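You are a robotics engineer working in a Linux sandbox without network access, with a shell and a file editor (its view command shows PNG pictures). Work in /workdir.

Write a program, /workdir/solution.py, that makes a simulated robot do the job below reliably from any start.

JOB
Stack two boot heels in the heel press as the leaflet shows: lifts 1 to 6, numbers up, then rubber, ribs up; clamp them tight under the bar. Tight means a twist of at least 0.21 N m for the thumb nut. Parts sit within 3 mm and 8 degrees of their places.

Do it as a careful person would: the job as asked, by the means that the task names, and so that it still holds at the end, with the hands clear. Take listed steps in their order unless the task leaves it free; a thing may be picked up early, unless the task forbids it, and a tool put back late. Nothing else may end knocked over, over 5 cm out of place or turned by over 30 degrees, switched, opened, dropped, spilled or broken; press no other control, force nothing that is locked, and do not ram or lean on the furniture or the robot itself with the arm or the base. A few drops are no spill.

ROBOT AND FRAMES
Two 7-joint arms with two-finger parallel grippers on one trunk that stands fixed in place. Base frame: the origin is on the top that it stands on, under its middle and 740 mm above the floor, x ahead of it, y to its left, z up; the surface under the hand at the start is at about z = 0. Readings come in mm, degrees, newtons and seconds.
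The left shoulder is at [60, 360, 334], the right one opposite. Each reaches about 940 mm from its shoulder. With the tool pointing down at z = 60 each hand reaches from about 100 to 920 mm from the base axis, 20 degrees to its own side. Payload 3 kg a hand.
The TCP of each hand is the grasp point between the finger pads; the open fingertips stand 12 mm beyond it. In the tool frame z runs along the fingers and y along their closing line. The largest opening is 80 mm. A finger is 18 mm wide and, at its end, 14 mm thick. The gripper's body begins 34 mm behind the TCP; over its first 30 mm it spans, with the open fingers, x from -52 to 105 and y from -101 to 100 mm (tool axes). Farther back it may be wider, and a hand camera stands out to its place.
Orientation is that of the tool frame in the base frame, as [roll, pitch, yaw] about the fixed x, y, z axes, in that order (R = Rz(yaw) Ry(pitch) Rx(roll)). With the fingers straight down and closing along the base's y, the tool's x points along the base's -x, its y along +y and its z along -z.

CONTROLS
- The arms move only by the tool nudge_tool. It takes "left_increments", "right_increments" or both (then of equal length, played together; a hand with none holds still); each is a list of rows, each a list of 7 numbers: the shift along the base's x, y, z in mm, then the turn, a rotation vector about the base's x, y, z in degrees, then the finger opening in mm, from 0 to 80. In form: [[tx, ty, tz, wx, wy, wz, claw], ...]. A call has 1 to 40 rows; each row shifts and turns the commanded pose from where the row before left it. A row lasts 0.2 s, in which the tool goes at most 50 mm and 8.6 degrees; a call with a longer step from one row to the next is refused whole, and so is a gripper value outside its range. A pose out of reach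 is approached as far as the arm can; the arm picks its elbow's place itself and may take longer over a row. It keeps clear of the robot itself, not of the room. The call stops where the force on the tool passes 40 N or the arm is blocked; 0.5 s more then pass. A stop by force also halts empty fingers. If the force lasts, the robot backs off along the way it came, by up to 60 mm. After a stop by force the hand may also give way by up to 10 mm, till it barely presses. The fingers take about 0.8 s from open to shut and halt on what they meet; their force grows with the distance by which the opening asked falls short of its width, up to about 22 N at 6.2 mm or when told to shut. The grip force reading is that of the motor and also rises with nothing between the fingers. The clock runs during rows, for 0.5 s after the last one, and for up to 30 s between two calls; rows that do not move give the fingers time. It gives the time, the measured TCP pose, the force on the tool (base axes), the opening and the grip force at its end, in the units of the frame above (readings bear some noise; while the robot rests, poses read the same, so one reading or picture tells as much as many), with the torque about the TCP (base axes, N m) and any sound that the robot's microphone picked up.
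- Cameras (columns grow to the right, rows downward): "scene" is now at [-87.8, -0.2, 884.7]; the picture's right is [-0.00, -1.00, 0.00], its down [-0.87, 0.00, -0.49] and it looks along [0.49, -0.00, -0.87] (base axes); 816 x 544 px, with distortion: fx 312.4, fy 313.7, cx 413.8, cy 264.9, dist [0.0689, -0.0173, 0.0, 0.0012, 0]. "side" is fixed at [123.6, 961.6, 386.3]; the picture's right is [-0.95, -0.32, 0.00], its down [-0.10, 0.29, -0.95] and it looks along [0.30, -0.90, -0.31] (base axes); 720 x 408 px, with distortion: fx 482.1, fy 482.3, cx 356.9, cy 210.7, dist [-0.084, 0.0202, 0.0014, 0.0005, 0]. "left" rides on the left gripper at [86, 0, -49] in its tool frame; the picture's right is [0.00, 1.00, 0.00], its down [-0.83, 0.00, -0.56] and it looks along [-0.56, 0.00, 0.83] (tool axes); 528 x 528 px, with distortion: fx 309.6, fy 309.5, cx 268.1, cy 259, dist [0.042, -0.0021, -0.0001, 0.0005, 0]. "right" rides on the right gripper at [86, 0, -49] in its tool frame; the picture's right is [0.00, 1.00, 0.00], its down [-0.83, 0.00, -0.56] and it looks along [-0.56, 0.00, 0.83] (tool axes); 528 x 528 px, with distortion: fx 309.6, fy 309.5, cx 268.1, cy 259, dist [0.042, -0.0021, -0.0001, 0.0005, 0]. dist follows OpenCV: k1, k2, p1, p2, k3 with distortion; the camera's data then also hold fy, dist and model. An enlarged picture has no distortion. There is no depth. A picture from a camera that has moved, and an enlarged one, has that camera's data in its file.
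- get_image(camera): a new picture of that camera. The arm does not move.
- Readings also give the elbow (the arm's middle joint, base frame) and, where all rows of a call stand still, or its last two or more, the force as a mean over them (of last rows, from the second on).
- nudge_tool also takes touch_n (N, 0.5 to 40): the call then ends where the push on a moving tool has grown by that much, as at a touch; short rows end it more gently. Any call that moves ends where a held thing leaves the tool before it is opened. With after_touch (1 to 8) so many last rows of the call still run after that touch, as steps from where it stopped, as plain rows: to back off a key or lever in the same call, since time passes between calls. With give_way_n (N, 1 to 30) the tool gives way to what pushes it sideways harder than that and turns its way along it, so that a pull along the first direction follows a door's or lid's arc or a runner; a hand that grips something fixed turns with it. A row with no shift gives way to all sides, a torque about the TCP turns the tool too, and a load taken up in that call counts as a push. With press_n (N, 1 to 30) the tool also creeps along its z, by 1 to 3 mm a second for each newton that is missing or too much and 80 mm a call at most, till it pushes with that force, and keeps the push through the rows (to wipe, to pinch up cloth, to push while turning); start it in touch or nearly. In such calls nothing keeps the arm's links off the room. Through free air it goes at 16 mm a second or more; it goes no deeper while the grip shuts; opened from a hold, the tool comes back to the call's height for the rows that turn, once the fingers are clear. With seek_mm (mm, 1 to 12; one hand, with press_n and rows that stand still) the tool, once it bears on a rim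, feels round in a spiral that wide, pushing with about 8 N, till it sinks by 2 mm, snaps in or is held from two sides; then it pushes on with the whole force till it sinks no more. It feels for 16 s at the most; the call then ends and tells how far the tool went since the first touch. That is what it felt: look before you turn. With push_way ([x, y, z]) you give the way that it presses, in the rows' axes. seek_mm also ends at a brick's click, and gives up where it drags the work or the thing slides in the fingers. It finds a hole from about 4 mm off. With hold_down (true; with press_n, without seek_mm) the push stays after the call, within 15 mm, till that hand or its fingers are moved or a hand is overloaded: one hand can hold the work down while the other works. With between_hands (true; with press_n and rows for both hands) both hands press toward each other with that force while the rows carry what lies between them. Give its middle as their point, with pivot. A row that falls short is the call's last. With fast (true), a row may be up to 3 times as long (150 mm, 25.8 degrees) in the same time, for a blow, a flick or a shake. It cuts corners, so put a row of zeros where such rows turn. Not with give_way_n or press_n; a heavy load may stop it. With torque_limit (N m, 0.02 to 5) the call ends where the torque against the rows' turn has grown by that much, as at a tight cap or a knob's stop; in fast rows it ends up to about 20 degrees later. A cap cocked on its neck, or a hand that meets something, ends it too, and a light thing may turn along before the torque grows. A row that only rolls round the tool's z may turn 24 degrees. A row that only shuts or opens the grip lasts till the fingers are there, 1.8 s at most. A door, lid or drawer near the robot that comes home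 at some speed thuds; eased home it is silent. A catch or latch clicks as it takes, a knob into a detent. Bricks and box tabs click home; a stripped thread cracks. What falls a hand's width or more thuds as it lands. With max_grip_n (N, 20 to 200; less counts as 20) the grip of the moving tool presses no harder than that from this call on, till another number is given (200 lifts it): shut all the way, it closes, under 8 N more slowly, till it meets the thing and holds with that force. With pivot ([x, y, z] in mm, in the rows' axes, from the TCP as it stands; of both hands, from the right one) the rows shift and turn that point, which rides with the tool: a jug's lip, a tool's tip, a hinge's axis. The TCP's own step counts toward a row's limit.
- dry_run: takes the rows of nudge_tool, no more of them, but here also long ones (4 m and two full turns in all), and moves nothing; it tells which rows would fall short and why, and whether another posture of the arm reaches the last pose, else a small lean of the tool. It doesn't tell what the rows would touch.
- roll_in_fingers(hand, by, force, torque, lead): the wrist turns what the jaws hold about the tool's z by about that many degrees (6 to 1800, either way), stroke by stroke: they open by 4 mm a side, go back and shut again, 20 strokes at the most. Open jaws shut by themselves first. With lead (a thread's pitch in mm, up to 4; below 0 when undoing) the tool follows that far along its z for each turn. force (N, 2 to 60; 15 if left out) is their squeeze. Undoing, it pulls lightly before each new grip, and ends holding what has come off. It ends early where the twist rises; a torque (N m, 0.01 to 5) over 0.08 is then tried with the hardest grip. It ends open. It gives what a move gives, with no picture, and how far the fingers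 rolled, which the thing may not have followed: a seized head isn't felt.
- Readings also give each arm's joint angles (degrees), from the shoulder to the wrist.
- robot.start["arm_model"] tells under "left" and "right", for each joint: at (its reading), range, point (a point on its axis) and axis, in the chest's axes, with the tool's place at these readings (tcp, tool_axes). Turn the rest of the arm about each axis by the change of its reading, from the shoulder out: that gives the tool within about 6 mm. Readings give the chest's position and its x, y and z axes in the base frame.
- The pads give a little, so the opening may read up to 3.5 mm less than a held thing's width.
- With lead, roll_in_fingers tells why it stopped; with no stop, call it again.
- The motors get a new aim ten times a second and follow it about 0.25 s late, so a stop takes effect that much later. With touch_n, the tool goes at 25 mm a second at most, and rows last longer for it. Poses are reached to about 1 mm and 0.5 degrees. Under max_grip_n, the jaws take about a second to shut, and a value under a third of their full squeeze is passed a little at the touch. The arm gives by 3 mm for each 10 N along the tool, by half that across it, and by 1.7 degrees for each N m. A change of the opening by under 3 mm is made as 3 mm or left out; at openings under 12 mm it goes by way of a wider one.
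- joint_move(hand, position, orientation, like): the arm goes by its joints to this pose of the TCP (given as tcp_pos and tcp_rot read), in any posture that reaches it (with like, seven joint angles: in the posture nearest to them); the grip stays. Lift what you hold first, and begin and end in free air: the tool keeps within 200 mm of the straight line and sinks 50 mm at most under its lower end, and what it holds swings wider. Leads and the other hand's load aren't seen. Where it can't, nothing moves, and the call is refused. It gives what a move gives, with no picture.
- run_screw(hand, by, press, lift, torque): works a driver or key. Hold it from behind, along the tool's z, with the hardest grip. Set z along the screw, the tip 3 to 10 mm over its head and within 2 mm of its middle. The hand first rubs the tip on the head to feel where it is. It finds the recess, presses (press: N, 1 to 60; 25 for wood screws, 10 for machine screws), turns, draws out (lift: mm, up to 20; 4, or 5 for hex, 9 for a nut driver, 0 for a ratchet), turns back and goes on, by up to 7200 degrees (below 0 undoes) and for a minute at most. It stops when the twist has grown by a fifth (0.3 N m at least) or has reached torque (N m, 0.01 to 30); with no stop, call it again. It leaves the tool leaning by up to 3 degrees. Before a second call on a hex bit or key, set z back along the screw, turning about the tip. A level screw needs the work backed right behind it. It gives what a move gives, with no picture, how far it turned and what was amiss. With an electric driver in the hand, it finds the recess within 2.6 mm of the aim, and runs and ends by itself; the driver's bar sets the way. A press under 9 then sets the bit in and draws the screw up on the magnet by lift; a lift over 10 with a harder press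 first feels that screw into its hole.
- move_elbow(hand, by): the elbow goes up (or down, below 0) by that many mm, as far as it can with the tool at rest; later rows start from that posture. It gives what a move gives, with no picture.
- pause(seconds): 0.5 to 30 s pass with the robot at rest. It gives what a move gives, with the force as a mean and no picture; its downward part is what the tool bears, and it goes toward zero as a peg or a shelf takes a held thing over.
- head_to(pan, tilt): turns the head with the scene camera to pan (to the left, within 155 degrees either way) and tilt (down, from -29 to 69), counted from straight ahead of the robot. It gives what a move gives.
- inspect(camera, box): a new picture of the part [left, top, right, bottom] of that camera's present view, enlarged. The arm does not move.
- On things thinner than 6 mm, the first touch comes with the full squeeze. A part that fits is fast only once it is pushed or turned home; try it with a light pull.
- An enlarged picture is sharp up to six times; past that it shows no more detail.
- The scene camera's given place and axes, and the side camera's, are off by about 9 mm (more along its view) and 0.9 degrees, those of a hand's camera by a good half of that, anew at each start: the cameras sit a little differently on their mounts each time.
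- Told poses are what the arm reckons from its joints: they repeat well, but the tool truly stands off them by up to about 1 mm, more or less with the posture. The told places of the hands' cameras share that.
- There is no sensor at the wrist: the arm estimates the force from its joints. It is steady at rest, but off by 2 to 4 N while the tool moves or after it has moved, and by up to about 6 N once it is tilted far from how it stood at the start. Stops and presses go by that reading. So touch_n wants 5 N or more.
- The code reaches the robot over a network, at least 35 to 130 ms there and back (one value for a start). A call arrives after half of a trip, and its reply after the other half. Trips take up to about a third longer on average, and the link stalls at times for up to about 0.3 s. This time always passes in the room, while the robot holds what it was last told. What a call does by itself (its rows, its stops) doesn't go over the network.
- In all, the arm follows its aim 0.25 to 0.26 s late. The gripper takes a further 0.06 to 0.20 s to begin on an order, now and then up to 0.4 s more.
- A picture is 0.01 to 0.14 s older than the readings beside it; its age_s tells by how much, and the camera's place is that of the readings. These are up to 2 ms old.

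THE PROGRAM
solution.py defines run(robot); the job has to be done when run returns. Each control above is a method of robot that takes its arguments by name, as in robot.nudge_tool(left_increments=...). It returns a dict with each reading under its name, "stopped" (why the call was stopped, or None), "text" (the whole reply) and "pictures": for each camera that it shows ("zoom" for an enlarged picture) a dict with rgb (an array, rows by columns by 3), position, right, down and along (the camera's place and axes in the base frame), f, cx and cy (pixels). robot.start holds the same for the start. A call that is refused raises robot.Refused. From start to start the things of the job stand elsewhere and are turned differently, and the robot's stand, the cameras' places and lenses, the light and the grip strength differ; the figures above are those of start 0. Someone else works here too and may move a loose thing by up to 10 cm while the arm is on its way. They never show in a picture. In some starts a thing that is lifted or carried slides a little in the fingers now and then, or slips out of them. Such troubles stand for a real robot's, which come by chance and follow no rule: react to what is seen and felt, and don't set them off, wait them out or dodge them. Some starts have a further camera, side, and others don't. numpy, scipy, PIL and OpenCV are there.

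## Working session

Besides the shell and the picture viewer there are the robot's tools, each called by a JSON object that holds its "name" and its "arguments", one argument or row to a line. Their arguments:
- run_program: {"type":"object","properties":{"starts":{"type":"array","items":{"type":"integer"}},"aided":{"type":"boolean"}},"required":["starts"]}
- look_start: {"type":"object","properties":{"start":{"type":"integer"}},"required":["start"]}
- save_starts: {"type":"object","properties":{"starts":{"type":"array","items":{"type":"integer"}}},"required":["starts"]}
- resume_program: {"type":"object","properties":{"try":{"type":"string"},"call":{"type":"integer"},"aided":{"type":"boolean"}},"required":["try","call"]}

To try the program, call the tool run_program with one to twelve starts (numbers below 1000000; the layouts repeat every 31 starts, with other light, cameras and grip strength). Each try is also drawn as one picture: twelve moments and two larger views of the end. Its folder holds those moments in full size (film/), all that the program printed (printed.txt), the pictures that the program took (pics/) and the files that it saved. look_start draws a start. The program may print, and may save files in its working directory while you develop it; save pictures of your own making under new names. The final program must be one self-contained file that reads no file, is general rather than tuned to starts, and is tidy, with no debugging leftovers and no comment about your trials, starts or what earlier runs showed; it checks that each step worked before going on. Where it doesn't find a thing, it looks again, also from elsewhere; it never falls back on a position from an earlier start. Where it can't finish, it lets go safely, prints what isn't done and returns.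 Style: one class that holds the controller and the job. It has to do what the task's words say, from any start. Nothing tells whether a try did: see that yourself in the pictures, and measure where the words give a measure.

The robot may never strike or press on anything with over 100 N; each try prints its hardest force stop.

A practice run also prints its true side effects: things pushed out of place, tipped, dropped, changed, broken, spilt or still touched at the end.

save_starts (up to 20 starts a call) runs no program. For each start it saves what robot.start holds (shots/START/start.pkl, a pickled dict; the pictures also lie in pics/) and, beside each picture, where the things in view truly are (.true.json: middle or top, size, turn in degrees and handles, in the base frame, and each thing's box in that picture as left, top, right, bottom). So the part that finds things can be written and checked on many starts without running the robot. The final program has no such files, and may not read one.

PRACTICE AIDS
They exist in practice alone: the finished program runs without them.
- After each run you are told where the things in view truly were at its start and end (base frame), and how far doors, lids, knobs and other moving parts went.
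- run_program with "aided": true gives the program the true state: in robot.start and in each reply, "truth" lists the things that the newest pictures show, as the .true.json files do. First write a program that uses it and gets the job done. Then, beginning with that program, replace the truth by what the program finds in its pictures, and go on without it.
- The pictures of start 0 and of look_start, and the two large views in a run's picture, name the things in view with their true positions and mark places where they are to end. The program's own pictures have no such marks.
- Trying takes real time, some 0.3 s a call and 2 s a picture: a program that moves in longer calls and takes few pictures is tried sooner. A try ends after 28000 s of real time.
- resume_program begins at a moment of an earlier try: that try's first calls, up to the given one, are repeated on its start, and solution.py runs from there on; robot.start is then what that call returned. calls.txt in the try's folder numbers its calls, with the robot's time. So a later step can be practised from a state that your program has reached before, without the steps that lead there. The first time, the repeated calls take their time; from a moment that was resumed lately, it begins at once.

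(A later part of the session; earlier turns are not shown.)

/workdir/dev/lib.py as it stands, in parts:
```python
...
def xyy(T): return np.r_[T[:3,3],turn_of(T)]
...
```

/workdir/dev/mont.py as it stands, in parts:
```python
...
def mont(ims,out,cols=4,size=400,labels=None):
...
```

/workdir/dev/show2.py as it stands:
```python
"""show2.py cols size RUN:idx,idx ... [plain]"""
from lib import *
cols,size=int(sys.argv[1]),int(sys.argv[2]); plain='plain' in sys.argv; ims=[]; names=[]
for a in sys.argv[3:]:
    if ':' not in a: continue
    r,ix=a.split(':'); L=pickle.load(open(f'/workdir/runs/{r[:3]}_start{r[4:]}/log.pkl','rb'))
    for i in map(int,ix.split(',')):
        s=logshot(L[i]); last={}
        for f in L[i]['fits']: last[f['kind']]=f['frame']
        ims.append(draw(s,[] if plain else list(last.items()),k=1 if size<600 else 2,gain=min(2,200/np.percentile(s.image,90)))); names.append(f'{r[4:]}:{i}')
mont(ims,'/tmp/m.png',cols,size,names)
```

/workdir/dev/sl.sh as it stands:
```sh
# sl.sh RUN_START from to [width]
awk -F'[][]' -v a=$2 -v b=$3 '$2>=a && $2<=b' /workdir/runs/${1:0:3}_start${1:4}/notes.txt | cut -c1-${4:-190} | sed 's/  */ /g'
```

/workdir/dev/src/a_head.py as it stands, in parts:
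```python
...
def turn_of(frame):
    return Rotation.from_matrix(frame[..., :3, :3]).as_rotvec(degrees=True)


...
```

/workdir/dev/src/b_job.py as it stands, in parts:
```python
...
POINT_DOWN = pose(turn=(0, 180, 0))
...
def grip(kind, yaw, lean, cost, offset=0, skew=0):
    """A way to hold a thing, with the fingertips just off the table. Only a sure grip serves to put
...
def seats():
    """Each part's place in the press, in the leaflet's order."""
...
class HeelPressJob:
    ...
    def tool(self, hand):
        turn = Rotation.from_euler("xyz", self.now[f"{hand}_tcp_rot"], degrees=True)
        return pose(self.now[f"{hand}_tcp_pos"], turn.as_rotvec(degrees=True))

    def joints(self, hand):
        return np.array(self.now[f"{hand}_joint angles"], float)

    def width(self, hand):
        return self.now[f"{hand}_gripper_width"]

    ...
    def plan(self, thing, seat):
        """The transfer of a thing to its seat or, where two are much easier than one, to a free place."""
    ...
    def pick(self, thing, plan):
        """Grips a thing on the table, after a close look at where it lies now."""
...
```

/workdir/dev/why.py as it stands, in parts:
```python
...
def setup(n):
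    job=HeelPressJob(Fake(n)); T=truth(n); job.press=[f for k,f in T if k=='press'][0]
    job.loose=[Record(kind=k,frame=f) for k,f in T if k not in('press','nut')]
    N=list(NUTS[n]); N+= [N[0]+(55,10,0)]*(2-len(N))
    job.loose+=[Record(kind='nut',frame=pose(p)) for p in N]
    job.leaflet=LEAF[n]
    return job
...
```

```bash
cd /workdir/runs; bash ../dev/sl.sh 034_35 318 395
```

```text
[318] nudge r t555 [254.3 133.1 135.2] q [ 53 18 12 126 22 45 54] F [-0.8 -1.5 -0.4] w 39.40 
[319] fit#87 rubber at [253.8 132.2 118.8] d [ 0.7 0.1 -0.4 0. -0.1 -0.5] seen 0.95 match 0.68 holes 0.73
[319] fit#87 rubber at [255. 131.7 116.9] d [ 0.4 1.3 -2. 2.5 0.3 0.3] seen 0.95 match 0.88 holes 0.62
[319] fit#87 rubber at [254.7 132.1 116.6] d [ 1.2 0.5 -0.8 1.5 -4.5 -1.1] seen 0.96 match 0.77 holes 0.46
[319] fit#87 press at [253.4 89.3 -0.8] d [ 1.3 0.1 -1.1 0. -0. 0. ] seen 0.43 match 0.89 holes 0.00
[320] nudge r t557 [253.9 132.6 88.7] q [ 52 25 12 124 23 42 50] F [0.1 0.5 0. ] w 39.40 
[321] fit#88 rubber at [254.2 131.8 70.4] d [-0.6 0.2 0. 0.1 0. -0.1] seen 1.00 match 0.93 holes 0.92
[321] fit#88 press at [253.4 89.9 -0.7] d [-0.7 -0. 0.1 0. 0. 0.1] seen 0.25 match 0.68 holes 0.00
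[322] nudge r t560 [254.1 132.6 83.3] q [ 52 26 12 124 23 42 50] F [-1. -0.8 0.6] w 39.40 
[323] nudge r t562 [254. 132.4 73.7] q [ 52 27 13 124 23 41 50] F [-0.4 -1.2 -0.6] w 39.40 
[324] fit#89 rubber at [254.1 131.5 55.4] d [ 0.1 -0.2 0. 0.3 -0. -0. ] seen 0.97 match 0.96 holes 0.00
[324] thread [-0.13 0.32 0.12] 0.96 0.00
[325] nudge r t564 [254. 132.4 73.7] q [ 52 27 13 124 23 41 50] F [-0.5 -1.3 -0.6] w 49.40 
[326] nudge r t566 [253.5 132.4 135.2] q [ 51 19 13 125 23 47 52] F [-0.2 -0.6 -0.2] w 49.40 
[327] fit#90 press at [253.3 89.2 -0.6] d [ 0.1 -0.1 0.2 -0. -0. 0. ] seen 0.51 match 0.77 holes 0.00
[327] fit#90 rubber at [253.2 131.5 55.2] d [-0.1 -0.7 -0.2 1.7 0.3 0.4] seen 1.00 match 0.97 holes 1.00
[327] seated rubber [-0.1 -0.68 -0.24] [1.69 0.26 0.37] 0.97 1.00
[327] checkpoint 14
[327] plan bar 0 [367.22 109.33] right 0.20 0 [409.5 33.56] [ 0. 20. 0.] [103. 0.]
[328] joint r t574 [362.9 255. 132.5] q [ 57 50 13 71 -18 79 -18] [ 1. -0. -1. -0. 1. -0. -0.] F [-0.1 0.8 -0.3] w 49.40 
[329] nudge r t575 [362.8 254.1 129.6] q [ 57 50 13 71 -18 79 -18] F [ 0.8 -0.2 -0.2] w 41.30 
[330] fit#91 bar at [367. 109.5 0.3] d [ 0.2 0.2 0.3 -0. -0. 0. ] seen 0.51 match 0.99 holes 1.00
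[331] nudge r t578 [363.9 219.6 36. ] q [ 55 53 12 81 -20 66 -16] F [-1.4 -0.1 -0.2] w 41.30 
[332] nudge r t581 [364.1 212.7 15.8] q [ 55 54 12 83 -21 64 -16] F [-1.4 0.1 -0.3] w 41.30 
[333] nudge r t582 [364.2 212.7 15.7] q [ 55 54 12 83 -21 64 -16] F [-1.2 0.4 -0.1] w 34.00 
[334] nudge r t591 [408.5 34.9 15.6] q [ 43 36 8 117 -25 45 -20] F [-0.8 1.1 -0.1] w 34.00 
[335] nudge r t592 [408.3 35. 15.6] q [ 43 36 8 117 -25 46 -20] F [-0.6 0.3 -0.3] w 40.80 
[336] nudge r t595 [407.6 78.3 135.3] q [ 43 26 13 111 -20 61 -24] F [ 0.5 -0.2 -0.6] w 40.80 
[336] plan bar 0 [412.57 -69.39] right 0.12 0 direct [ 0. 20. 0.] [-4. 0.]
[337] joint r t598 [411.4 -30.8 132.7] q [ 52 15 -5 130 -16 51 -33] [-2. -0. 2. -0. -1. 0. 0.] F [-0.4 -0.3 0. ] w 40.80 
[338] nudge r t599 [411.6 -31.7 130.1] q [ 52 15 -5 130 -16 51 -32] F [-0.1 0.5 -0.2] w 40.80 
[339] fit#92 bar at [411.6 -67.4 0. ] d [ 0.1 -1. 0. -0. 0. -0.4] seen 0.93 match 1.00 holes 1.00
[340] nudge r t602 [411.6 -63.9 35.8] q [ 50 26 -6 134 -20 37 -30] F [-0.9 -0.1 -0.8] w 40.80 
[341] nudge r t604 [411.8 -70.7 15.7] q [ 50 28 -7 134 -21 34 -29] F [-0.6 0. -0.2] w 40.80 
[342] nudge r t606 [411.7 -70.7 15.7] q [ 50 28 -7 134 -21 34 -29] F [-1.3 -0.2 -0.3] w 33.80 
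[343] nudge r t608 [410.6 -28.5 135.4] q [ 50 14 -3 130 -16 51 -32] F [ 0.1 0.1 -3.8] w 33.80 
[344] joint r t611 [247.9 85.1 133. ] q [ 65 17 4 126 -7 57 -10] [-3. -0. 3. 0. -1. -0. 1.] F [-0.8 -0.6 -3.3] w 33.80 
[345] nudge r t613 [246.7 86.2 133.3] q [ 65 17 4 126 -7 57 -10] F [-0.4 -0.5 -4.1] w 33.80 
[346] fit#93 bar at [247.7 88.4 117.7] d [-1. -0.8 0.1 0. -0.2 -0.3] seen 0.54 match 0.98 holes 1.00
[346] fit#93 press at [253.9 89.6 -0.5] d [-0.5 0.6 0. -0. 0. -0.3] seen 0.14 match 0.93 holes 0.00
[346] fit#93 press at [251.3 66.8 -0.8] d [-1.3 -1.7 -0.2 -0. 0. -0.3] seen 0.15 match 0.79 holes 0.00
[346] TROUBLE the bar or the press has shifted
[347] joint r t618 [411.5 -31.6 132.3] q [ 51 15 -4 130 -17 51 -32] [-3. -0. 3. -0. -1. 0. 1.] F [-0.6 0.4 -2.5] w 33.80 
[348] nudge r t620 [411.8 -62.4 45.3] q [ 49 24 -6 134 -20 38 -30] F [-1. -1. -3.1] w 33.80 
[349] nudge r t623 [412.5 -73.6 16.3] q [ 51 28 -8 134 -20 34 -30] F [-0.9 0.3 -2.7] w 33.80 
[350] nudge r t624 [412.5 -73.5 16.3] q [ 51 28 -8 134 -20 34 -30] F [-1.3 0.1 -0.6] w 40.80 
[351] nudge r t628 [411.3 -30. 134.8] q [ 51 14 -4 130 -16 51 -32] F [-1. 0.5 -0.3] w 40.80 
[352] fit#94 bar at [412.4 -70.2 0. ] d [ 0.8 -0.2 -0. 0. -0. -0.6] seen 0.93 match 0.99 holes 1.00
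[353] joint r t637 [ 588.3 -307.9 514.8] q [ -4 -18 11 117 -9 60 -22] [ 1. -0. -1. 0. 0. -0. 0.] F [-0.8 0. -0.9] w 40.80 
[354] joint r t641 [ 297.2 -778.1 339.5] q [-77 -12 17 130 -1 62 -19] [ 3. 0. -3. 0. -1. -0. 1.] F [ 0. 0.3 -0.8] w 40.80 
[355] fit#95 rubber at [ 351.1 -403.2 0. ] d [ 1.7 -3.3 0. -0. 0. 1.1] seen 1.00 match 0.51 holes 0.38
[356] fit#96 rubber at [50.9 8.1 -0. ] d [-1.3 0.9 -0. 0. 0. 0.5] seen 1.00 match 0.36 holes 0.31
[358] fit#98 rubber at [ 354. -404.9 -0. ] d [ 0.5 2. -0. 0. 0. 2.8] seen 1.00 match 0.82 holes 0.19
[359] fit#99 nut at [496.4 91.3 -0. ] d [ 0.4 0.5 -0. 0. 0. 0.1] seen 1.00 match 0.93 holes 1.00
[359] fit#99 nut at [440.2 124.6 -0. ] d [ 0.2 -0.3 -0. 0. -0. -0.1] seen 1.00 match 0.93 holes 1.00
[361] plan bar 0 [412.42 -70.22] right 0.11 0 direct [ 0. 20. 0.] [-4. 0.]
[362] joint r t648 [ 569.1 -560.5 420.1] q [-16 -9 -4 119 -8 59 -30] [-2. 0. 2. 0. 1. -0. -0.] F [-1.1 -0.3 -0.6] w 40.80 
[363] joint r t651 [411.6 -31.3 132.6] q [ 52 15 -5 130 -16 51 -32] [-3. 0. 3. -0. -1. 0. 1.] F [ 0.4 0.5 -1.3] w 40.80 
[364] nudge r t653 [411.5 -32.8 130.1] q [ 52 15 -5 130 -16 50 -32] F [ 0.6 0.2 -0.7] w 40.80 
[365] fit#102 bar at [412.4 -70.4 0.2] d [-0.1 0. 0.2 0. 0. -0. ] seen 0.93 match 1.00 holes 1.00
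[366] nudge r t656 [412.5 -67.4 35.8] q [ 50 25 -7 134 -20 36 -30] F [-0.5 -0.8 0.7] w 40.80 
[367] nudge r t658 [412.7 -74.8 16.1] q [ 50 28 -7 134 -21 34 -29] F [-1.4 0.4 -0.5] w 40.80 
[368] nudge r t660 [412.7 -74.8 16.2] q [ 50 28 -7 134 -21 34 -29] F [-2.2 0. -0.4] w 33.80 
[369] nudge r t663 [411.5 -31.2 135.7] q [ 52 14 -5 130 -16 51 -32] F [-0.5 0.3 -2.1] w 33.80 
[370] joint r t665 [245. 63.9 133. ] q [ 66 14 2 130 -7 55 -11] [-4. -0. 4. -0. -1. 0. 0.] F [-0.6 0.2 -1.8] w 33.80 
[371] nudge r t667 [244.9 63.1 133.1] q [ 66 14 2 130 -7 55 -11] F [-0.6 -0.2 -2. ] w 33.80 
[372] fit#103 bar at [245.7 66.6 117.2] d [-0.9 -0.6 0.3 0. -0.1 -0. ] seen 0.54 match 0.99 holes 1.00
[372] fit#103 press at [251.1 66.6 -0.8] d [ 0.3 -0.2 0. 0. -0. 0.3] seen 0.14 match 0.80 holes 0.00
[372] fit#103 press at [260.1 142.6 -0.9] d [-0.2 -2. -0.1 0. -0. 0.8] seen 0.13 match 0.53 holes 0.00
[373] nudge r t670 [205.4 67.5 135.1] q [ 68 12 4 132 -6 55 -7] F [-0.4 -0.4 -1.9] w 33.80 
[374] fit#104 bar at [206.5 70.9 119. ] d [ 0. -0.4 -0.2 0. -0.3 0.1] seen 0.54 match 0.98 holes 1.00
[374] fit#104 press at [251.7 70.7 -1. ] d [-3.8 -0.1 -0.2 -0. 0. 0.2] seen 0.20 match 0.81 holes 0.00
[375] nudge r t672 [244.6 68.2 113.8] q [ 66 17 2 130 -8 53 -10] F [-0.3 -0.1 -3.3] w 33.80 
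[376] fit#105 bar at [245.4 71.8 97.9] d [ 0.2 0.4 0.2 -0. 0.1 -0.2] seen 0.54 match 1.00 holes 1.00
[376] fit#105 press at [251.2 70.9 -0.4] d [-0.2 -0.5 0.6 0. 0. 0. ] seen 0.28 match 0.79 holes 0.00
[377] nudge r t674 [244.4 67.6 108.9] q [ 66 18 2 130 -8 52 -10] F [-0.7 0. -2.4] w 33.80 
[378] nudge r t676 [243.9 68.9 105.1] q [ 68 18 0 129 -7 52 -10] F [-0.5 0.2 -1.7] w 33.80 stopped in row 5 (right hand): the force on the tool changed by as much as was asked; t
[379] fit#106 bar at [245.1 72.4 89.1] d [ 0. -0.3 -0.1 0.1 -0. -0. ] seen 0.53 match 1.00 holes 0.88
[379] thread [ 0.88 0.63 28.58] 1.00 0.00
[380] nudge r t678 [244.3 67. 114.2] q [ 68 17 0 129 -6 54 -11] F [-1. 0.2 -2.3] w 33.80 
[381] fit#107 bar at [245.3 70.3 98. ] d [-0.1 -0.3 -0.3 0. -0.1 -0. ] seen 0.53 match 1.00 holes 1.00
[381] fit#107 press at [251.4 70.9 -0.3] d [-0.1 0.2 0.1 0. 0. 0. ] seen 0.28 match 0.74 holes 0.00
[382] nudge r t680 [245.1 67.6 108.2] q [ 68 18 0 129 -6 53 -11] F [-1. -0.6 -2.2] w 33.80 
[383] nudge r t681 [245.2 67.6 105.3] q [ 68 18 0 129 -7 53 -11] F [-0.6 -0.1 -1.4] w 33.80 stopped in row 4 (right hand): the force on the tool changed by as much as was asked; t
[384] fit#108 bar at [246. 71.1 89.3] d [ 0.1 0.2 0.2 -0. 0. -0.1] seen 0.54 match 1.00 holes 1.00
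[384] thread [-0.49 -0.8 28.38] 1.00 0.00
[385] nudge r t683 [244. 66.4 114.2] q [ 68 17 0 130 -7 54 -10] F [-0.5 0.6 -2.5] w 33.80 
[386] fit#109 bar at [245.1 70. 98.1] d [ 0.2 0.1 0.1 -0. -0.1 -0. ] seen 0.53 match 1.00 holes 0.88
[386] fit#109 press at [251.3 71.2 -0.1] d [-0.3 -0.1 0.1 -0. 0. 0. ] seen 0.28 match 0.77 holes 0.00
[387] nudge r t685 [243.9 67. 107.9] q [ 68 18 0 130 -7 53 -10] F [ 0.2 0.1 -2.3] w 33.80 
[388] nudge r t686 [244.1 66.6 104.9] q [ 68 18 0 130 -7 52 -10] F [ 0.2 0.4 -1.2] w 33.80 stopped in row 4 (right hand): the force on the tool changed by as much as was asked; t
[389] fit#110 bar at [244.7 70.3 88.8] d [ 0. 0.5 -0. -0.1 0. -0. ] seen 0.54 match 1.00 holes 1.00
[389] thread [-0.41 0.02 27.94] 1.00 0.00
[390] nudge r t688 [244.1 69.5 114.7] q [ 68 17 1 129 -7 54 -10] F [-1.6 -1.4 -3.2] w 33.80 
[391] fit#111 bar at [244.9 72.8 98.5] d [-0.3 0.2 -0.1 -0. -0.1 0. ] seen 0.54 match 0.99 holes 1.00
[391] fit#111 press at [253.7 71.3 0.1] d [-0.4 2.4 0.3 0. 0. -0. ] seen 0.14 match 0.60 holes 0.00
[392] nudge r t690 [245.1 69.8 109.2] q [ 68 18 1 129 -7 53 -10] F [-0.6 -0.9 -2.3] w 33.80 
[393] nudge r t692 [244.9 70. 105.1] q [ 68 18 1 129 -7 53 -10] F [ 0. 0. -3.4] w 33.80 stopped in row 5 (right hand): the force on the tool changed by as much as was asked; t
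[394] fit#112 bar at [245.9 73.3 89. ] d [-0. -0.2 0.1 0. -0. -0. ] seen 0.54 match 1.00 holes 1.00
[394] thread [ 0.34 -0.18 28.08] 1.00 0.00
[394] TROUBLE the bar does not go on
[395] nudge r t694 [244.3 69.8 134.8] q [ 67 15 1 129 -7 56 -11] F [-0.4 0. -2.8] w 33.80 
```

```bash
cd /workdir/dev; cat > sl.sh <<'E'
# sl.sh RUN_START from to [f = with fits]
awk -F'[][]' -v a=$2 -v b=$3 '$2>=a && $2<=b' /workdir/runs/${1:0:3}_start${1:4}/notes.txt | { [ -n "$4" ] && cat || grep -v 'fit#'; } | sed 's/  */ /g; s/\[ /[/g; s/ \]/]/g' | cut -c1-150
E
grep -c "left the tool" ../runs/*/notes.txt 2>/dev/null | grep -v ':0'; ls ../runs | tr '\n' ' '; grep -n "plan lift 1" ../runs/034_start17/notes.txt | cut -c1-90; grep "fit#" ../runs/034_start17/notes.txt | awk -F'[][]' '$2>135 && $2<160' | grep "lift 1" | cut -c1-60 | head -5; python3 show2.py 4 400 034_17:22,38,40,48 plain
```

```text
../runs/034_start17/notes.txt:2
003_start0 004_start0 005_start0 006_start0 007_start0 008_start0 008_start1 008_start10 008_start11 008_start18 008_start2 008_start22 008_start24 008_start29 008_start30 008_start4 008_start5 009_start0 010_start0 011_start0 012_start0 013_start0 014_start0 015_start0 016_start0 017_start0 018_start0 019_start0 020_start0 021_start0 022_start0 023_start0 024_start0 025_start0 026_start0 027_start0 028_start0 029_start10 029_start11 029_start17 029_start5 030_start17 031_start17 032_start5 033_start5 034_start10 034_start15 034_start17 034_start19 034_start24 034_start33 034_start35 034_start39 034_start43 034_start44 034_start45 034_start5 133:[52] plan lift 1 1 [470.72  32.32] left 0.51 0 [400.    52.35] [-16.  16.  89.] [ 0. -
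157:[66] plan lift 1 1 [399.76  52.91] right 2.18 0 direct [-24.  24.  88.] [ 0. -0.]
244:[86] plan lift 1 1 [516.83  19.73] right 1.37 0 [400.    52.35] [-8.  8. 90.] [ 0. -0.
325:[100] plan lift 1 1 [468.66  50.44] right 1.56 0 [400.    52.35] [-8.  8. 90.] [ 0. -0
349:[114] plan lift 1 1 [400.01  52.08] right 6.58 0 direct [-24.  24.  88.] [ 0. -0.]
435:[133] plan lift 1 1 [434.77  55.8 ] right 0.15 0 [290.   182.35] [-16.  16.  89.] [ 0.
458:[147] plan lift 1 1 [288.61 183.35] left 5.34 0 direct [-31.  31.  86.] [ 0. -0.]
485:[167] plan lift 1 -1 [139.77 549.83] left 10.38 0 direct [-31.  31.  86.] [ 0. -0.]
[137]   fit#48 lift 1 at [433.5  55.7   0.1] d [-0.1  0.8  0
[147]   fit#49 lift 1 at [288.6 183.4   0. ] d [ 1.   0.6  0
[152]   fit#50 lift 1 at [287.  183.    0.6] d [ 0.4  0.4  0
[159]   fit#51 lift 1 at [216.9 271.2 116.5] d [-0.9 -0.3  0
```

View /tmp/m.png

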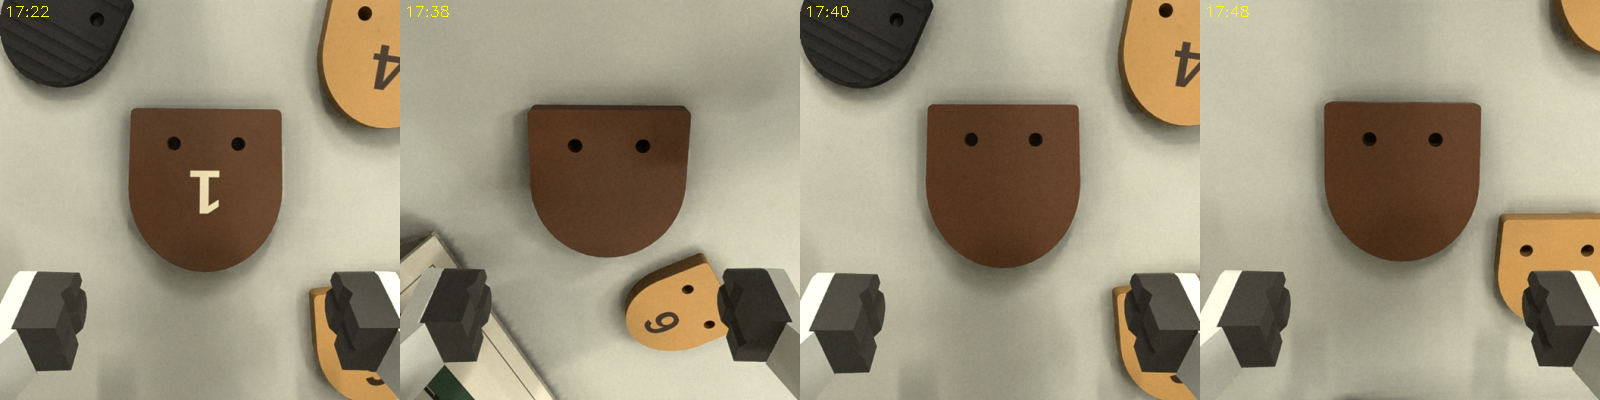

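```bash
cd /workdir/dev; cat > t.py <<'E'
from why import *
for n in range(31):
    job=setup(n); out=[]
    for t in job.loose:
        d=norm(t.frame[:2,3]-(60,355))
        if d<200: out.append(f"{t.kind} ({t.frame[0,3]:.0f},{t.frame[1,3]:.0f}) yaw {turn_of(t.frame)[2]:.0f} d{d:.0f}")
    if out: print(n,job.press[:2,3].round(),out)
E
python3 t.py; python3 - <<'E'
import sys; sys.path.insert(0,'/workdir/dev')
from lib import *
from PIL import Image
fs=sorted(glob.glob('/workdir/runs/034_start15/pics/*.png')); print(len(fs),[f.split('/')[-1] for f in fs][:60])
E
```

```text
0 [232.  97.] ['lift 1 (211,397) yaw -77 d157', 'lift 4 (223,281) yaw -90 d179']
1 [262. 305.] ['lift 1 (149,510) yaw -128 d179']
2 [262. 102.] ['lift 1 (205,416) yaw -93 d157', 'lift 4 (224,288) yaw -54 d177']
3 [230. 288.] ['lift 1 (156,509) yaw -94 d181']
4 [253.  90.] ['lift 1 (198,412) yaw -110 d149', 'lift 4 (215,281) yaw -107 d172']
5 [226. 108.] ['lift 1 (184,382) yaw -119 d127', 'lift 4 (188,280) yaw -109 d148']
6 [272. 312.] ['lift 1 (140,510) yaw -118 d174']
8 [228. 109.] ['lift 1 (205,377) yaw -120 d147']
9 [257. 297.] ['lift 1 (147,517) yaw -114 d184', 'lift 2 (125,195) yaw -83 d173']
10 [244. 401.] ['lift 2 (208,233) yaw -95 d192']
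11 [198.  68.] ['lift 1 (70,209) yaw -96 d146', 'lift 4 (155,246) yaw -108 d145', 'lift 5 (259,358) yaw -116 d199']
12 [261.  97.] ['lift 1 (178,403) yaw -74 d127', 'lift 4 (148,239) yaw -97 d146']
13 [246. 100.] ['lift 1 (182,394) yaw -115 d128', 'lift 4 (138,179) yaw -101 d193']
14 [220.  89.] ['lift 1 (205,376) yaw -56 d147', 'lift 4 (177,255) yaw -95 d154']
15 [223. 104.] ['lift 1 (170,295) yaw -88 d125']
16 [257.  98.] ['lift 1 (213,363) yaw -64 d153', 'lift 4 (133,224) yaw -110 d150']
18 [223.  91.] ['lift 1 (245,374) yaw -76 d186', 'lift 4 (212,264) yaw -72 d177']
19 [235. 293.] ['lift 4 (182,496) yaw -112 d186']
20 [245. 299.] ['lift 1 (135,531) yaw -105 d191']
21 [255. 289.] ['lift 1 (159,515) yaw -130 d188']
22 [247. 200.] ['lift 4 (239,388) yaw -91 d182']
23 [227. 115.] ['lift 1 (229,368) yaw -110 d169', 'lift 4 (235,279) yaw -91 d191']
24 [219. 299.] ['lift 1 (131,489) yaw -89 d152']
25 [243. 117.] ['lift 1 (228,409) yaw -76 d176']
26 [240. 107.] ['lift 1 (209,376) yaw -116 d150', 'lift 4 (206,286) yaw -81 d161']
28 [254.  88.] ['lift 1 (229,364) yaw -112 d169', 'lift 4 (196,268) yaw -98 d161']
29 [233.  86.] ['lift 1 (213,365) yaw -90 d153', 'lift 4 (229,294) yaw -83 d180']
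30 [238. 411.] ['lift 3 (124,215) yaw -88 d154']
82 ['000_left.png', '000_right.png', '000_scene.png', '000_side.png', '011_zoom.png', '012_zoom.png', '013_zoom.png', '019_zoom.png', '022_zoom.png', '026_zoom.png', '034_zoom.png', '038_zoom.png', '042_zoom.png', '046_zoom.png', '047_zoom.png', '048_zoom.png', '049_zoom.png', '050_zoom.png', '052_zoom.png', '053_zoom.png', '054_zoom.png', '056_zoom.png', '057_zoom.png', '063_zoom.png', '072_zoom.png', '074_zoom.png', '078_zoom.png', '081_zoom.png', '085_zoom.png', '087_zoom.png', '091_zoom.png', '094_zoom.png', '099_zoom.png', '109_zoom.png', '110_zoom.png', '111_zoom.png', '112_zoom.png', '113_zoom.png', '114_zoom.png', '116_zoom.png', '117_zoom.png', '119_zoom.png', '120_zoom.png', '121_zoom.png', '122_zoom.png', '123_zoom.png', '125_zoom.png', '126_zoom.png', '128_zoom.png', '129_zoom.png', '130_zoom.png', '131_zoom.png', '132_zoom.png', '133_zoom.png', '135_zoom.png', '137_zoom.png', '138_zoom.png', '139_zoom.png', '140_zoom.png', '141_zoom.png']
```

```bash
cd /workdir/dev; cat > t.py <<'E'
from why import *
from PIL import Image
ims=[];nm=[]
for n,ks in ((15,(91,94,99,109)),):
    for k in ks: ims.append(np.array(Image.open(f'/workdir/runs/034_start{n}/pics/{k:03d}_zoom.png').convert('RGB'))); nm.append(f'{n}:{k}')
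fs=sorted(glob.glob('/workdir/runs/034_start44/pics/*zoom.png')); print([f.split('/')[-1][:3] for f in fs][18:42])
mont(ims,'/tmp/m.png',4,400,nm)
for n in (5,12,13,15):
    job=setup(n); job.home=job.press; th=min(job.loose,key=lambda t:norm(t.frame[:2,3]-(60,355))); seat=job.seats[1]
    p=job.plan(th,seat); print(n,p.hand,round(p.cost,1),p.relay,turn_of(p.grip.tool@inv(POINT_DOWN)).round(),p.grip.tool[:3,3].round(),p.grip.width.round(1),p.grip.cost,p.pick.costs.round(1),xyy(p.pick.low).round(),p.pick.joints[p.parking].round())
E
python3 t.py
```

```text
['058', '062', '069', '077', '079', '083', '085', '089', '092', '097', '107', '108', '109', '110', '111', '113', '114', '119', '124', '125', '126', '127', '128', '130']
5 right 20.8 True [-24. -24. -88.] [ 0.  8. 16.] 58.0 14.65 [4.9 4.9 4.6 4.6] [ 191.  378.   16. -162.   42.   43.] [ 39.  53.  39.  86.  -1.  46. -86.]
12 left 14.6 True [-39.  39.  84.] [ 0.  8. 16.] 58.0 10.15 [2.7 2.7 2.7 2.7] [ 186.  405.   16.   18. -129.    8.] [-16.   8.  -2. 145.  -1.  77.  -1.]
13 right 19.9 True [-24. -24. -88.] [ 0.  8. 16.] 58.0 14.65 [5.  5.1 4.6 4.6] [ 189.  391.   16. -164.   36.   44.] [ 39.  58.  43.  78.  -7.  52. -86.]
15 right 29.5 True [ -30.  -19. -112.] [ 3. -1. 16.] 64.0 26.65 [2.4 2.6 2.4 2.3] [ 169.  292.   16. -165.   34.   44.] [  52.   34.   19.  105.   28.   45. -110.]
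```

View /tmp/m.png

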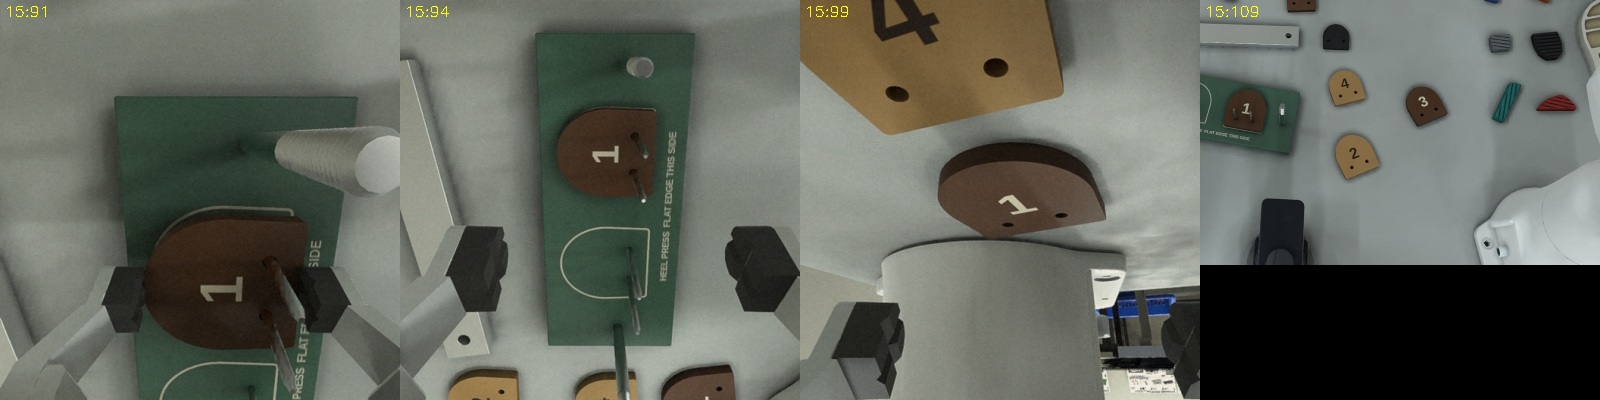

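```bash
cd /workdir/dev; for r in 39 33 43 5; do echo "== $r"; grep -E "strokes|twist" ../runs/034_start$r/notes.txt | awk '$2=="strokes"{printf "\n%s %s c%s: ",$3,$4,$5} $2=="twist" && $6<1.6 {printf "%s/%s ",$4,$5}' | grep -v ': $'; done; echo; grep -hE "thread|plan nut|TROUB" ../runs/034_start5/notes.txt | tail -9 | cut -c1-90;  grep -hE "thread|plan nut|TROUB" ../runs/034_start19/notes.txt | tail -10| cut -c1-90; grep -hE "thread|plan (nut|bar)|TROUB" ../runs/034_start45/notes.txt | tail -14| cut -c1-90
```

```text
== 39

1 left c2.93: 120/-0.01 39/0.02 
-1 right c2.30: 120/0.00 37/0.00 24/0.05 
1 left c2.95: 31/0.02 43/0.03 35/0.00 36/-0.01 33/-0.01 26/0.03 30/0.09 
-1 right c2.30: 33/0.06 24/0.03 37/-0.10 37/-0.01 34/0.09 28/0.14 32/0.07 29/0.25 
1 left c2.96: 41/0.22 31/0.10 45/0.21 43/-0.02 39/0.00 38/0.02 
-1 right c2.30: 35/0.00 43/0.00 33/0.20 26/0.15 24/0.27 24/0.25 
1 left c2.96: 42/0.17 23/0.05 35/0.17 35/0.23 34/0.07 29/-0.02 33/0.10 
-1 right c2.30: 42/0.02 35/0.13 32/0.25 32/0.15 26/0.19 28/0.23 
1 left c2.98: 32/0.10 35/0.07 42/-0.02 27/0.19 35/0.04 44/-0.03 34/0.08 
-1 right c2.30: 35/0.16 40/0.07 33/0.08 37/0.11 38/-0.17 33/0.17 30/0.11 
1 left c2.99: 39/0.29 39/0.24 
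-1 right c2.30: 36/0.10 45/0.04 25/0.17 25/0.13 37/0.17 35/0.19 39/0.01 
1 left c3.00: 30/-0.14 24/0.04 44/0.16 40/0.18 31/0.01 28/0.07 35/-0.07 31/-0.05 
-1 right c2.30: 36/0.19 26/0.26 26/0.20 28/0.21 28/0.21 28/0.26 
1 left c2.99: 23/-0.02 40/0.15 45/0.10 24/-0.04 44/0.07 35/0.22 24/0.00 
-1 right c2.30: 39/0.16 36/0.11 26/0.11 30/0.21 33/0.06 43/-0.05 26/0.12 
== 33

1 right c2.10: 120/0.01 37/-0.01 30/-0.03 
-1 right c2.00: 120/0.04 37/0.03 30/-0.03 
1 right c2.06: 38/0.02 32/-0.02 34/0.02 37/0.00 26/-0.03 28/0.05 25/-0.02 38/0.09 
-1 right c2.00: 41/0.18 28/0.20 27/0.11 37/0.04 41/0.17 35/0.39 35/0.11 
1 right c2.06: 34/0.24 34/0.15 42/0.09 35/0.24 
-1 right c2.00: 35/0.23 45/0.13 37/0.20 37/0.06 35/0.11 26/0.44 26/0.21 
1 right c2.06: 29/0.36 29/0.32 
-1 right c2.00: 25/0.39 25/0.22 25/0.39 
== 43

1 right c2.16: 120/-0.01 37/-0.05 36/0.01 
-1 right c2.00: 120/-0.02 40/0.02 
1 right c2.10: 34/-0.01 44/-0.02 41/0.03 30/0.05 45/-0.02 38/0.02 
-1 right c2.00: 34/0.31 34/-0.25 45/-0.01 31/0.04 24/0.19 42/0.17 34/0.30 
1 right c2.15: 23/0.36 23/0.32 
-1 right c2.00: 32/0.00 44/0.18 41/0.22 41/0.31 41/0.46 
1 right c2.10: 44/0.20 41/0.20 23/-0.17 31/0.23 31/0.28 
-1 right c2.00: 30/-0.03 26/0.08 31/-0.05 23/0.13 35/0.29 35/0.26 
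== 5

1 right c5.02: 120/0.03 40/-0.04 
-1 right c2.00: 120/-0.01 40/-0.06 
1 right c5.01: 42/-0.03 43/0.04 41/0.05 28/-0.03 36/0.12 24/0.15 28/0.03 
-1 right c2.00: 34/-0.01 26/0.03 38/0.02 37/0.02 36/0.25 36/0.17 41/0.15 
1 right c5.00: 30/0.31 30/0.41 
-1 right c2.00: 25/0.39 25/0.29 
1 right c5.00: 41/0.02 37/-0.01 37/0.19 25/0.31 25/0.32 
-1 right c2.00: 42/0.08 36/0.02 28/0.19 27/0.32 27/0.33 

[397] thread [-0.04 -0.59 13.  ] 0.93 0.00
[402] thread [ 0.77  0.37 12.79] 0.93 0.00
[407] thread [-0.22  0.04 12.92] 0.90 0.00
[407] TROUBLE the nut does not go on
[423] plan nut -1 [502.16 130.05] right 0.00 0 direct [0. 0. 0.] [0. 0.]
[439] thread [ 0.3   0.46 12.6 ] 0.91 0.00
[444] thread [-0.22  0.1  12.68] 0.95 0.00
[449] thread [-0.4  -0.32 12.88] 0.93 0.00
[454] thread [ 1.22 -0.59  4.46] 0.89 0.00
[444] plan nut 1 [442.64 320.11] right 0.00 2 direct [0. 0. 0.] [0. 0.]
[459] thread [ 0.87  0.23 14.83] 0.87 0.00
[464] thread [-0.67  0.95 15.59] 0.90 0.00
[469] thread [ 0.    0.21 15.9 ] 0.90 0.00
[474] thread [-0.35 -0.09 15.74] 0.89 0.00
[474] TROUBLE the nut does not go on
[490] plan nut 1 [441.21 319.12] right 0.00 2 direct [0. 0. 0.] [0. 0.]
[506] thread [0.45 0.62 7.54] 0.74 0.00
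[509] plan nut -1 [492.27 310.85] right 1.52 2 direct [ 0. 15.  0.] [0. 0.]
[525] thread [ 0.29 -0.29  8.09] 0.95 0.00
[425] thread [0.01 0.39 2.86] 0.96 0.00
[430] thread [-1.1   0.06  0.2 ] 0.92 0.00
[433] plan bar 0 [347.2 111.6] right 0.82 0 direct [ 0. 20.  0.] [-4.  0.]
[449] thread [0.2  0.19 1.06] 0.96 0.00
[452] plan nut 1 [502.93  83.77] right 0.68 0 direct [0. 0. 0.] [0. 0.]
[467] thread [0.61 0.18 7.15] 0.87 0.00
[470] plan nut -1 [420.92  85.48] right 0.01 0 direct [0. 0. 0.] [0. 0.]
[485] thread [-0.21 -0.31 14.19] 0.90 0.00
[490] thread [-0.32  0.13 14.25] 0.90 0.00
[495] thread [ 0.14  0.19 14.03] 0.89 0.00
[500] thread [-0.13 -0.45 13.57] 0.88 0.00
[500] TROUBLE the nut does not go on
[516] plan nut -1 [418.93  85.89] right 0.00 0 direct [0. 0. 0.] [0. 0.]
[532] thread [ 1.05 -0.33  6.94] 0.86 0.00
```

```bash
cd /workdir/dev; f(){ bash sl.sh $1 $2 $3 f | grep -E "fit#|thread|TROUB|force" | cut -c1-125; }; f 034_43 208 230 | grep -v "press at" | head -24; echo; f 034_43 440 462 | grep -E "thread|press at" ; echo; f 034_45 350 352;  f 034_45 392 394; grep -E "plan (rub|lift 4)" ../runs/034_start4[35]/notes.txt | cut -c22-130
```

```text
[210] fit#58 lift 4 at [260. 139.6 115.] d [-1.1 0.1 -0.9 0.3 -0.2 0.] seen 1.00 match 0.91 holes 0.42
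[210] fit#58 lift 4 at [260. 141.2 114.9] d [-1.6 0. -0.2 -0.1 0.1 -0.2] seen 1.00 match 0.93 holes 0.50
[210] fit#58 lift 4 at [257.1 135.1 113.1] d [-4.2 -3. 0.6 1.1 1.9 -0.9] seen 1.00 match 0.90 holes 0.96
[212] fit#59 lift 4 at [258.7 138.5 69.3] d [-0.9 -0.5 0.2 -0. 0. -0.2] seen 1.00 match 0.90 holes 1.00
[214] nudge r t394 [264.5 138.6 76.6] q [25 35 33 143 -20 -21 -24] F [-0.7 -1.1 0.7] w 51.00 stopped in row 6 (right hand): t
[215] fit#60 lift 4 at [260. 137.9 59.9] d [-0. 0.1 2.5 -0.7 1.2 -0.] seen 0.90 match 0.82 holes 1.00
[215] thread [-0.14 0.65 24.48] 0.82 3.00
[217] fit#61 lift 4 at [259.5 137. 71.] d [-0.2 0.3 2.4 -0.9 1.3 -0.1] seen 0.91 match 0.83 holes 1.00
[219] nudge r t398 [263.4 137.7 76.9] q [27 34 32 143 -19 -20 -24] F [-0.6 -1. 1.2] w 51.00 stopped in row 3 (right hand): th
[220] fit#62 lift 4 at [259.5 137.1 59.9] d [-0.1 0. -0.2 -0.1 0.1 -0.] seen 0.91 match 0.78 holes 1.00
[220] thread [0.74 0.12 27.18] 0.78 3.00
[222] fit#63 lift 4 at [259.2 136.9 68.2] d [-0.4 0.2 -0.4 -0.1 0.1 -0.1] seen 0.92 match 0.85 holes 1.00
[224] nudge r t402 [263. 137.2 76.6] q [28 34 31 143 -18 -20 -24] F [0.5 -1.5 0.3] w 51.00 stopped in row 4 (right hand): the
[225] fit#64 lift 4 at [259.3 136.9 59.8] d [-0.2 0. 0.5 0. -0. -0.] seen 0.91 match 0.78 holes 1.00
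[225] thread [-0.26 -0.04 26.49] 0.78 3.00
[227] fit#65 lift 4 at [258.8 139.1 69.] d [-0.6 0. 0.2 -0. 0. -0.2] seen 0.92 match 0.82 holes 1.00
[229] nudge r t406 [262.4 138.9 76.8] q [28 34 30 143 -18 -20 -24] F [-0.5 -1. 1.1] w 51.00 stopped in row 5 (right hand): th
[230] fit#66 lift 4 at [258.8 139.2 60.] d [-0.1 0. 0.2 -0.1 0.1 -0.] seen 0.92 match 0.80 holes 1.00
[230] thread [-0.14 -0.49 26.9] 0.80 3.00
[230] TROUBLE the lift 4 does not go on

[441] fit#131 press at [261.1 97.4 -0.2] d [-0.4 -0.1 0.3 0. 0. -0.2] seen 0.28 match 0.95 holes 0.00
[445] thread [-0.09 -0.14 4.33] 0.98 0.00
[447] fit#133 press at [261. 97.5 -0.] d [-0.1 -0.1 0.2 0. 0. -0.] seen 0.27 match 0.94 holes 0.00
[451] thread [0.49 -0. 4.75] 0.99 0.00
[453] fit#135 press at [261.2 97.4 -0.2] d [0.1 0.2 -0.1 0. 0. 0.] seen 0.27 match 0.95 holes 0.00
[457] thread [-0.17 0.17 4.72] 0.98 0.00
[459] fit#137 press at [261. 97.4 -0.2] d [0. -0.2 -0. 0. 0. 0.] seen 0.27 match 0.95 holes 0.00
[462] thread [0.69 -0.52 29.26] 0.97 0.00

[352] fit#103 rubber at [213.9 130.1 115.5] d [0.1 -0.6 -0.3 0.1 0.2 -0.4] seen 0.95 match 0.74 holes 0.69
[352] fit#103 rubber at [213.2 129.8 114.1] d [0.3 -0.7 -1.4 -1.8 2.4 -1.5] seen 0.99 match 0.75 holes 0.81
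[352] fit#103 rubber at [212. 129.6 110.7] d [-0.1 0. 0.2 -5.8 0.8 -2.7] seen 1.00 match 0.88 holes 0.23
[352] TROUBLE the rubber does not sit as it should in the fingers
[394] fit#115 rubber at [214.6 130.5 118.1] d [0.7 0.3 -0.3 0.1 -0.1 -0.2] seen 0.95 match 0.71 holes 0.85
[394] fit#115 rubber at [215.2 129.8 116.6] d [0.7 0.6 -1.6 4.1 3.7 -2.5] seen 0.96 match 0.78 holes 0.54
[394] fit#115 rubber at [215.6 130.4 115.3] d [0.8 -0.2 1.4 4.7 -0.4 -0.6] seen 1.00 match 0.71 holes 0.19
[394] TROUBLE the rubber does not sit as it should in the fingers
otes.txt:[178] plan lift 4 1 [318.88 -65.23] left 1.82 0 direct [-24.  24.  88.] [-0.  0.]
otes.txt:[196] plan lift 4 -1 [147.19 239.07] right 17.92 0 direct [ 47.  -0. 174.] [-0. -0.]
otes.txt:[248] plan lift 4 -1 [146.79 242.86] right 7.19 0 direct [-31.  31.  86.] [-0.  0.]
otes.txt:[264] plan lift 4 -1 [146.8  242.86] right 12.18 0 direct [-31.  31.  86.] [-0.  0.]
otes.txt:[372] plan rubber 1 [ 239.88 -188.04] left 2.22 0 direct [-16.  16.  89.] [ 0.01 -0.  ]
otes.txt:[393] plan rubber -1 [421.67 185.95] right 2.60 0 direct [-16.  16.  89.] [ 0.01 -0.  ]
otes.txt:[175] plan lift 4 1 [319.81 -82.42] right 1.74 0 direct [-24.  24.  88.] [-0.  0.]
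otes.txt:[188] plan lift 4 1 [365.42 -39.37] right 2.19 0 direct [-31.   0. 177.] [-0. -0.]
otes.txt:[207] plan lift 4 -1 [175.09 254.5 ] right 19.44 0 [ 351.62 -192.03] [ -20.  -13. -114.] [ 0.22 -8.3
otes.txt:[220] plan lift 4 -1 [ 364.21 -194.32] right 1.61 0 direct [-24.  24.  88.] [-0.  0.]
otes.txt:[323] plan rubber 1 [ 293.56 -180.32] right 1.83 0 direct [-24.  24.  88.] [ 0.01 -0.  ]
otes.txt:[341] plan rubber -1 [471.55 149.6 ] right 8.90 0 direct [ 24.  24. -88.] [0.01 0.  ]
otes.txt:[368] plan rubber -1 [470.3  150.56] left 1.30 0 [ 360.   -171.52] [-8.  8. 90.] [ 0.01 -0.  ]
otes.txt:[381] plan rubber -1 [ 359.36 -172.73] right 2.03 0 direct [-16.  16.  89.] [ 0.01 -0.  ]
otes.txt:[409] plan rubber -1 [ 359.6  -172.71] right 2.42 0 direct [-31.   0. 177.] [-0.   -0.01]
```

```bash
cd /workdir/dev; python3 show2.py 4 440 034_43:58,59 034_45:103,115 034_10:68,69 034_43:131,132; bash sl.sh 034_43 440 446; grep -E "thread|plan bar|seated bar" ../runs/034_start43/notes.txt | tail -6 | cut -c1-120
```

```text
[440] nudge r t1002 [256. 106.2 114.1] q [72 27 -1 113 -11 69 -14] F [1.3 0.6 -3.1] w 33.80 
[442] nudge r t1005 [255.8 107. 109.] q [72 28 -1 113 -11 69 -14] F [1.8 -0.2 -3.3] w 33.80 
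[443] nudge r t1009 [255.8 107.4 81.2] q [71 31 -1 112 -11 66 -14] F [1.7 -1.5 -3.1] w 33.80 stopped in row 17 (right hand): the force on the tool cha
[444] nudge r t1010 [255.8 107.3 81.1] q [71 31 0 112 -11 66 -14] F [2.1 -1.5 -2.4] w 33.80 stopped in row 4 (right hand): the force on the tool chang
[445] thread [-0.09 -0.14 4.33] 0.98 0.00
[446] nudge r t1012 [255.1 107.1 114.2] q [71 27 0 113 -11 69 -14] F [1.5 -0.5 -4.] w 33.80 
[462] thread [ 0.69 -0.52 29.26] 0.97 0.00
[478] plan bar 0 [384.53 156.54] right 3.41 0 direct [ 0. 20.  0.] [-4.  0.]
[495] thread [-0.21  0.34  1.39] 1.00 0.00
[498] seated bar [-0.08 -0.47  1.22] [ 0.55 -0.29  0.06] 0.98 0.62
[513] thread [1.   0.07 7.55] 0.93 0.00
[547] thread [0.83 0.36 7.37] 0.84 0.00
```

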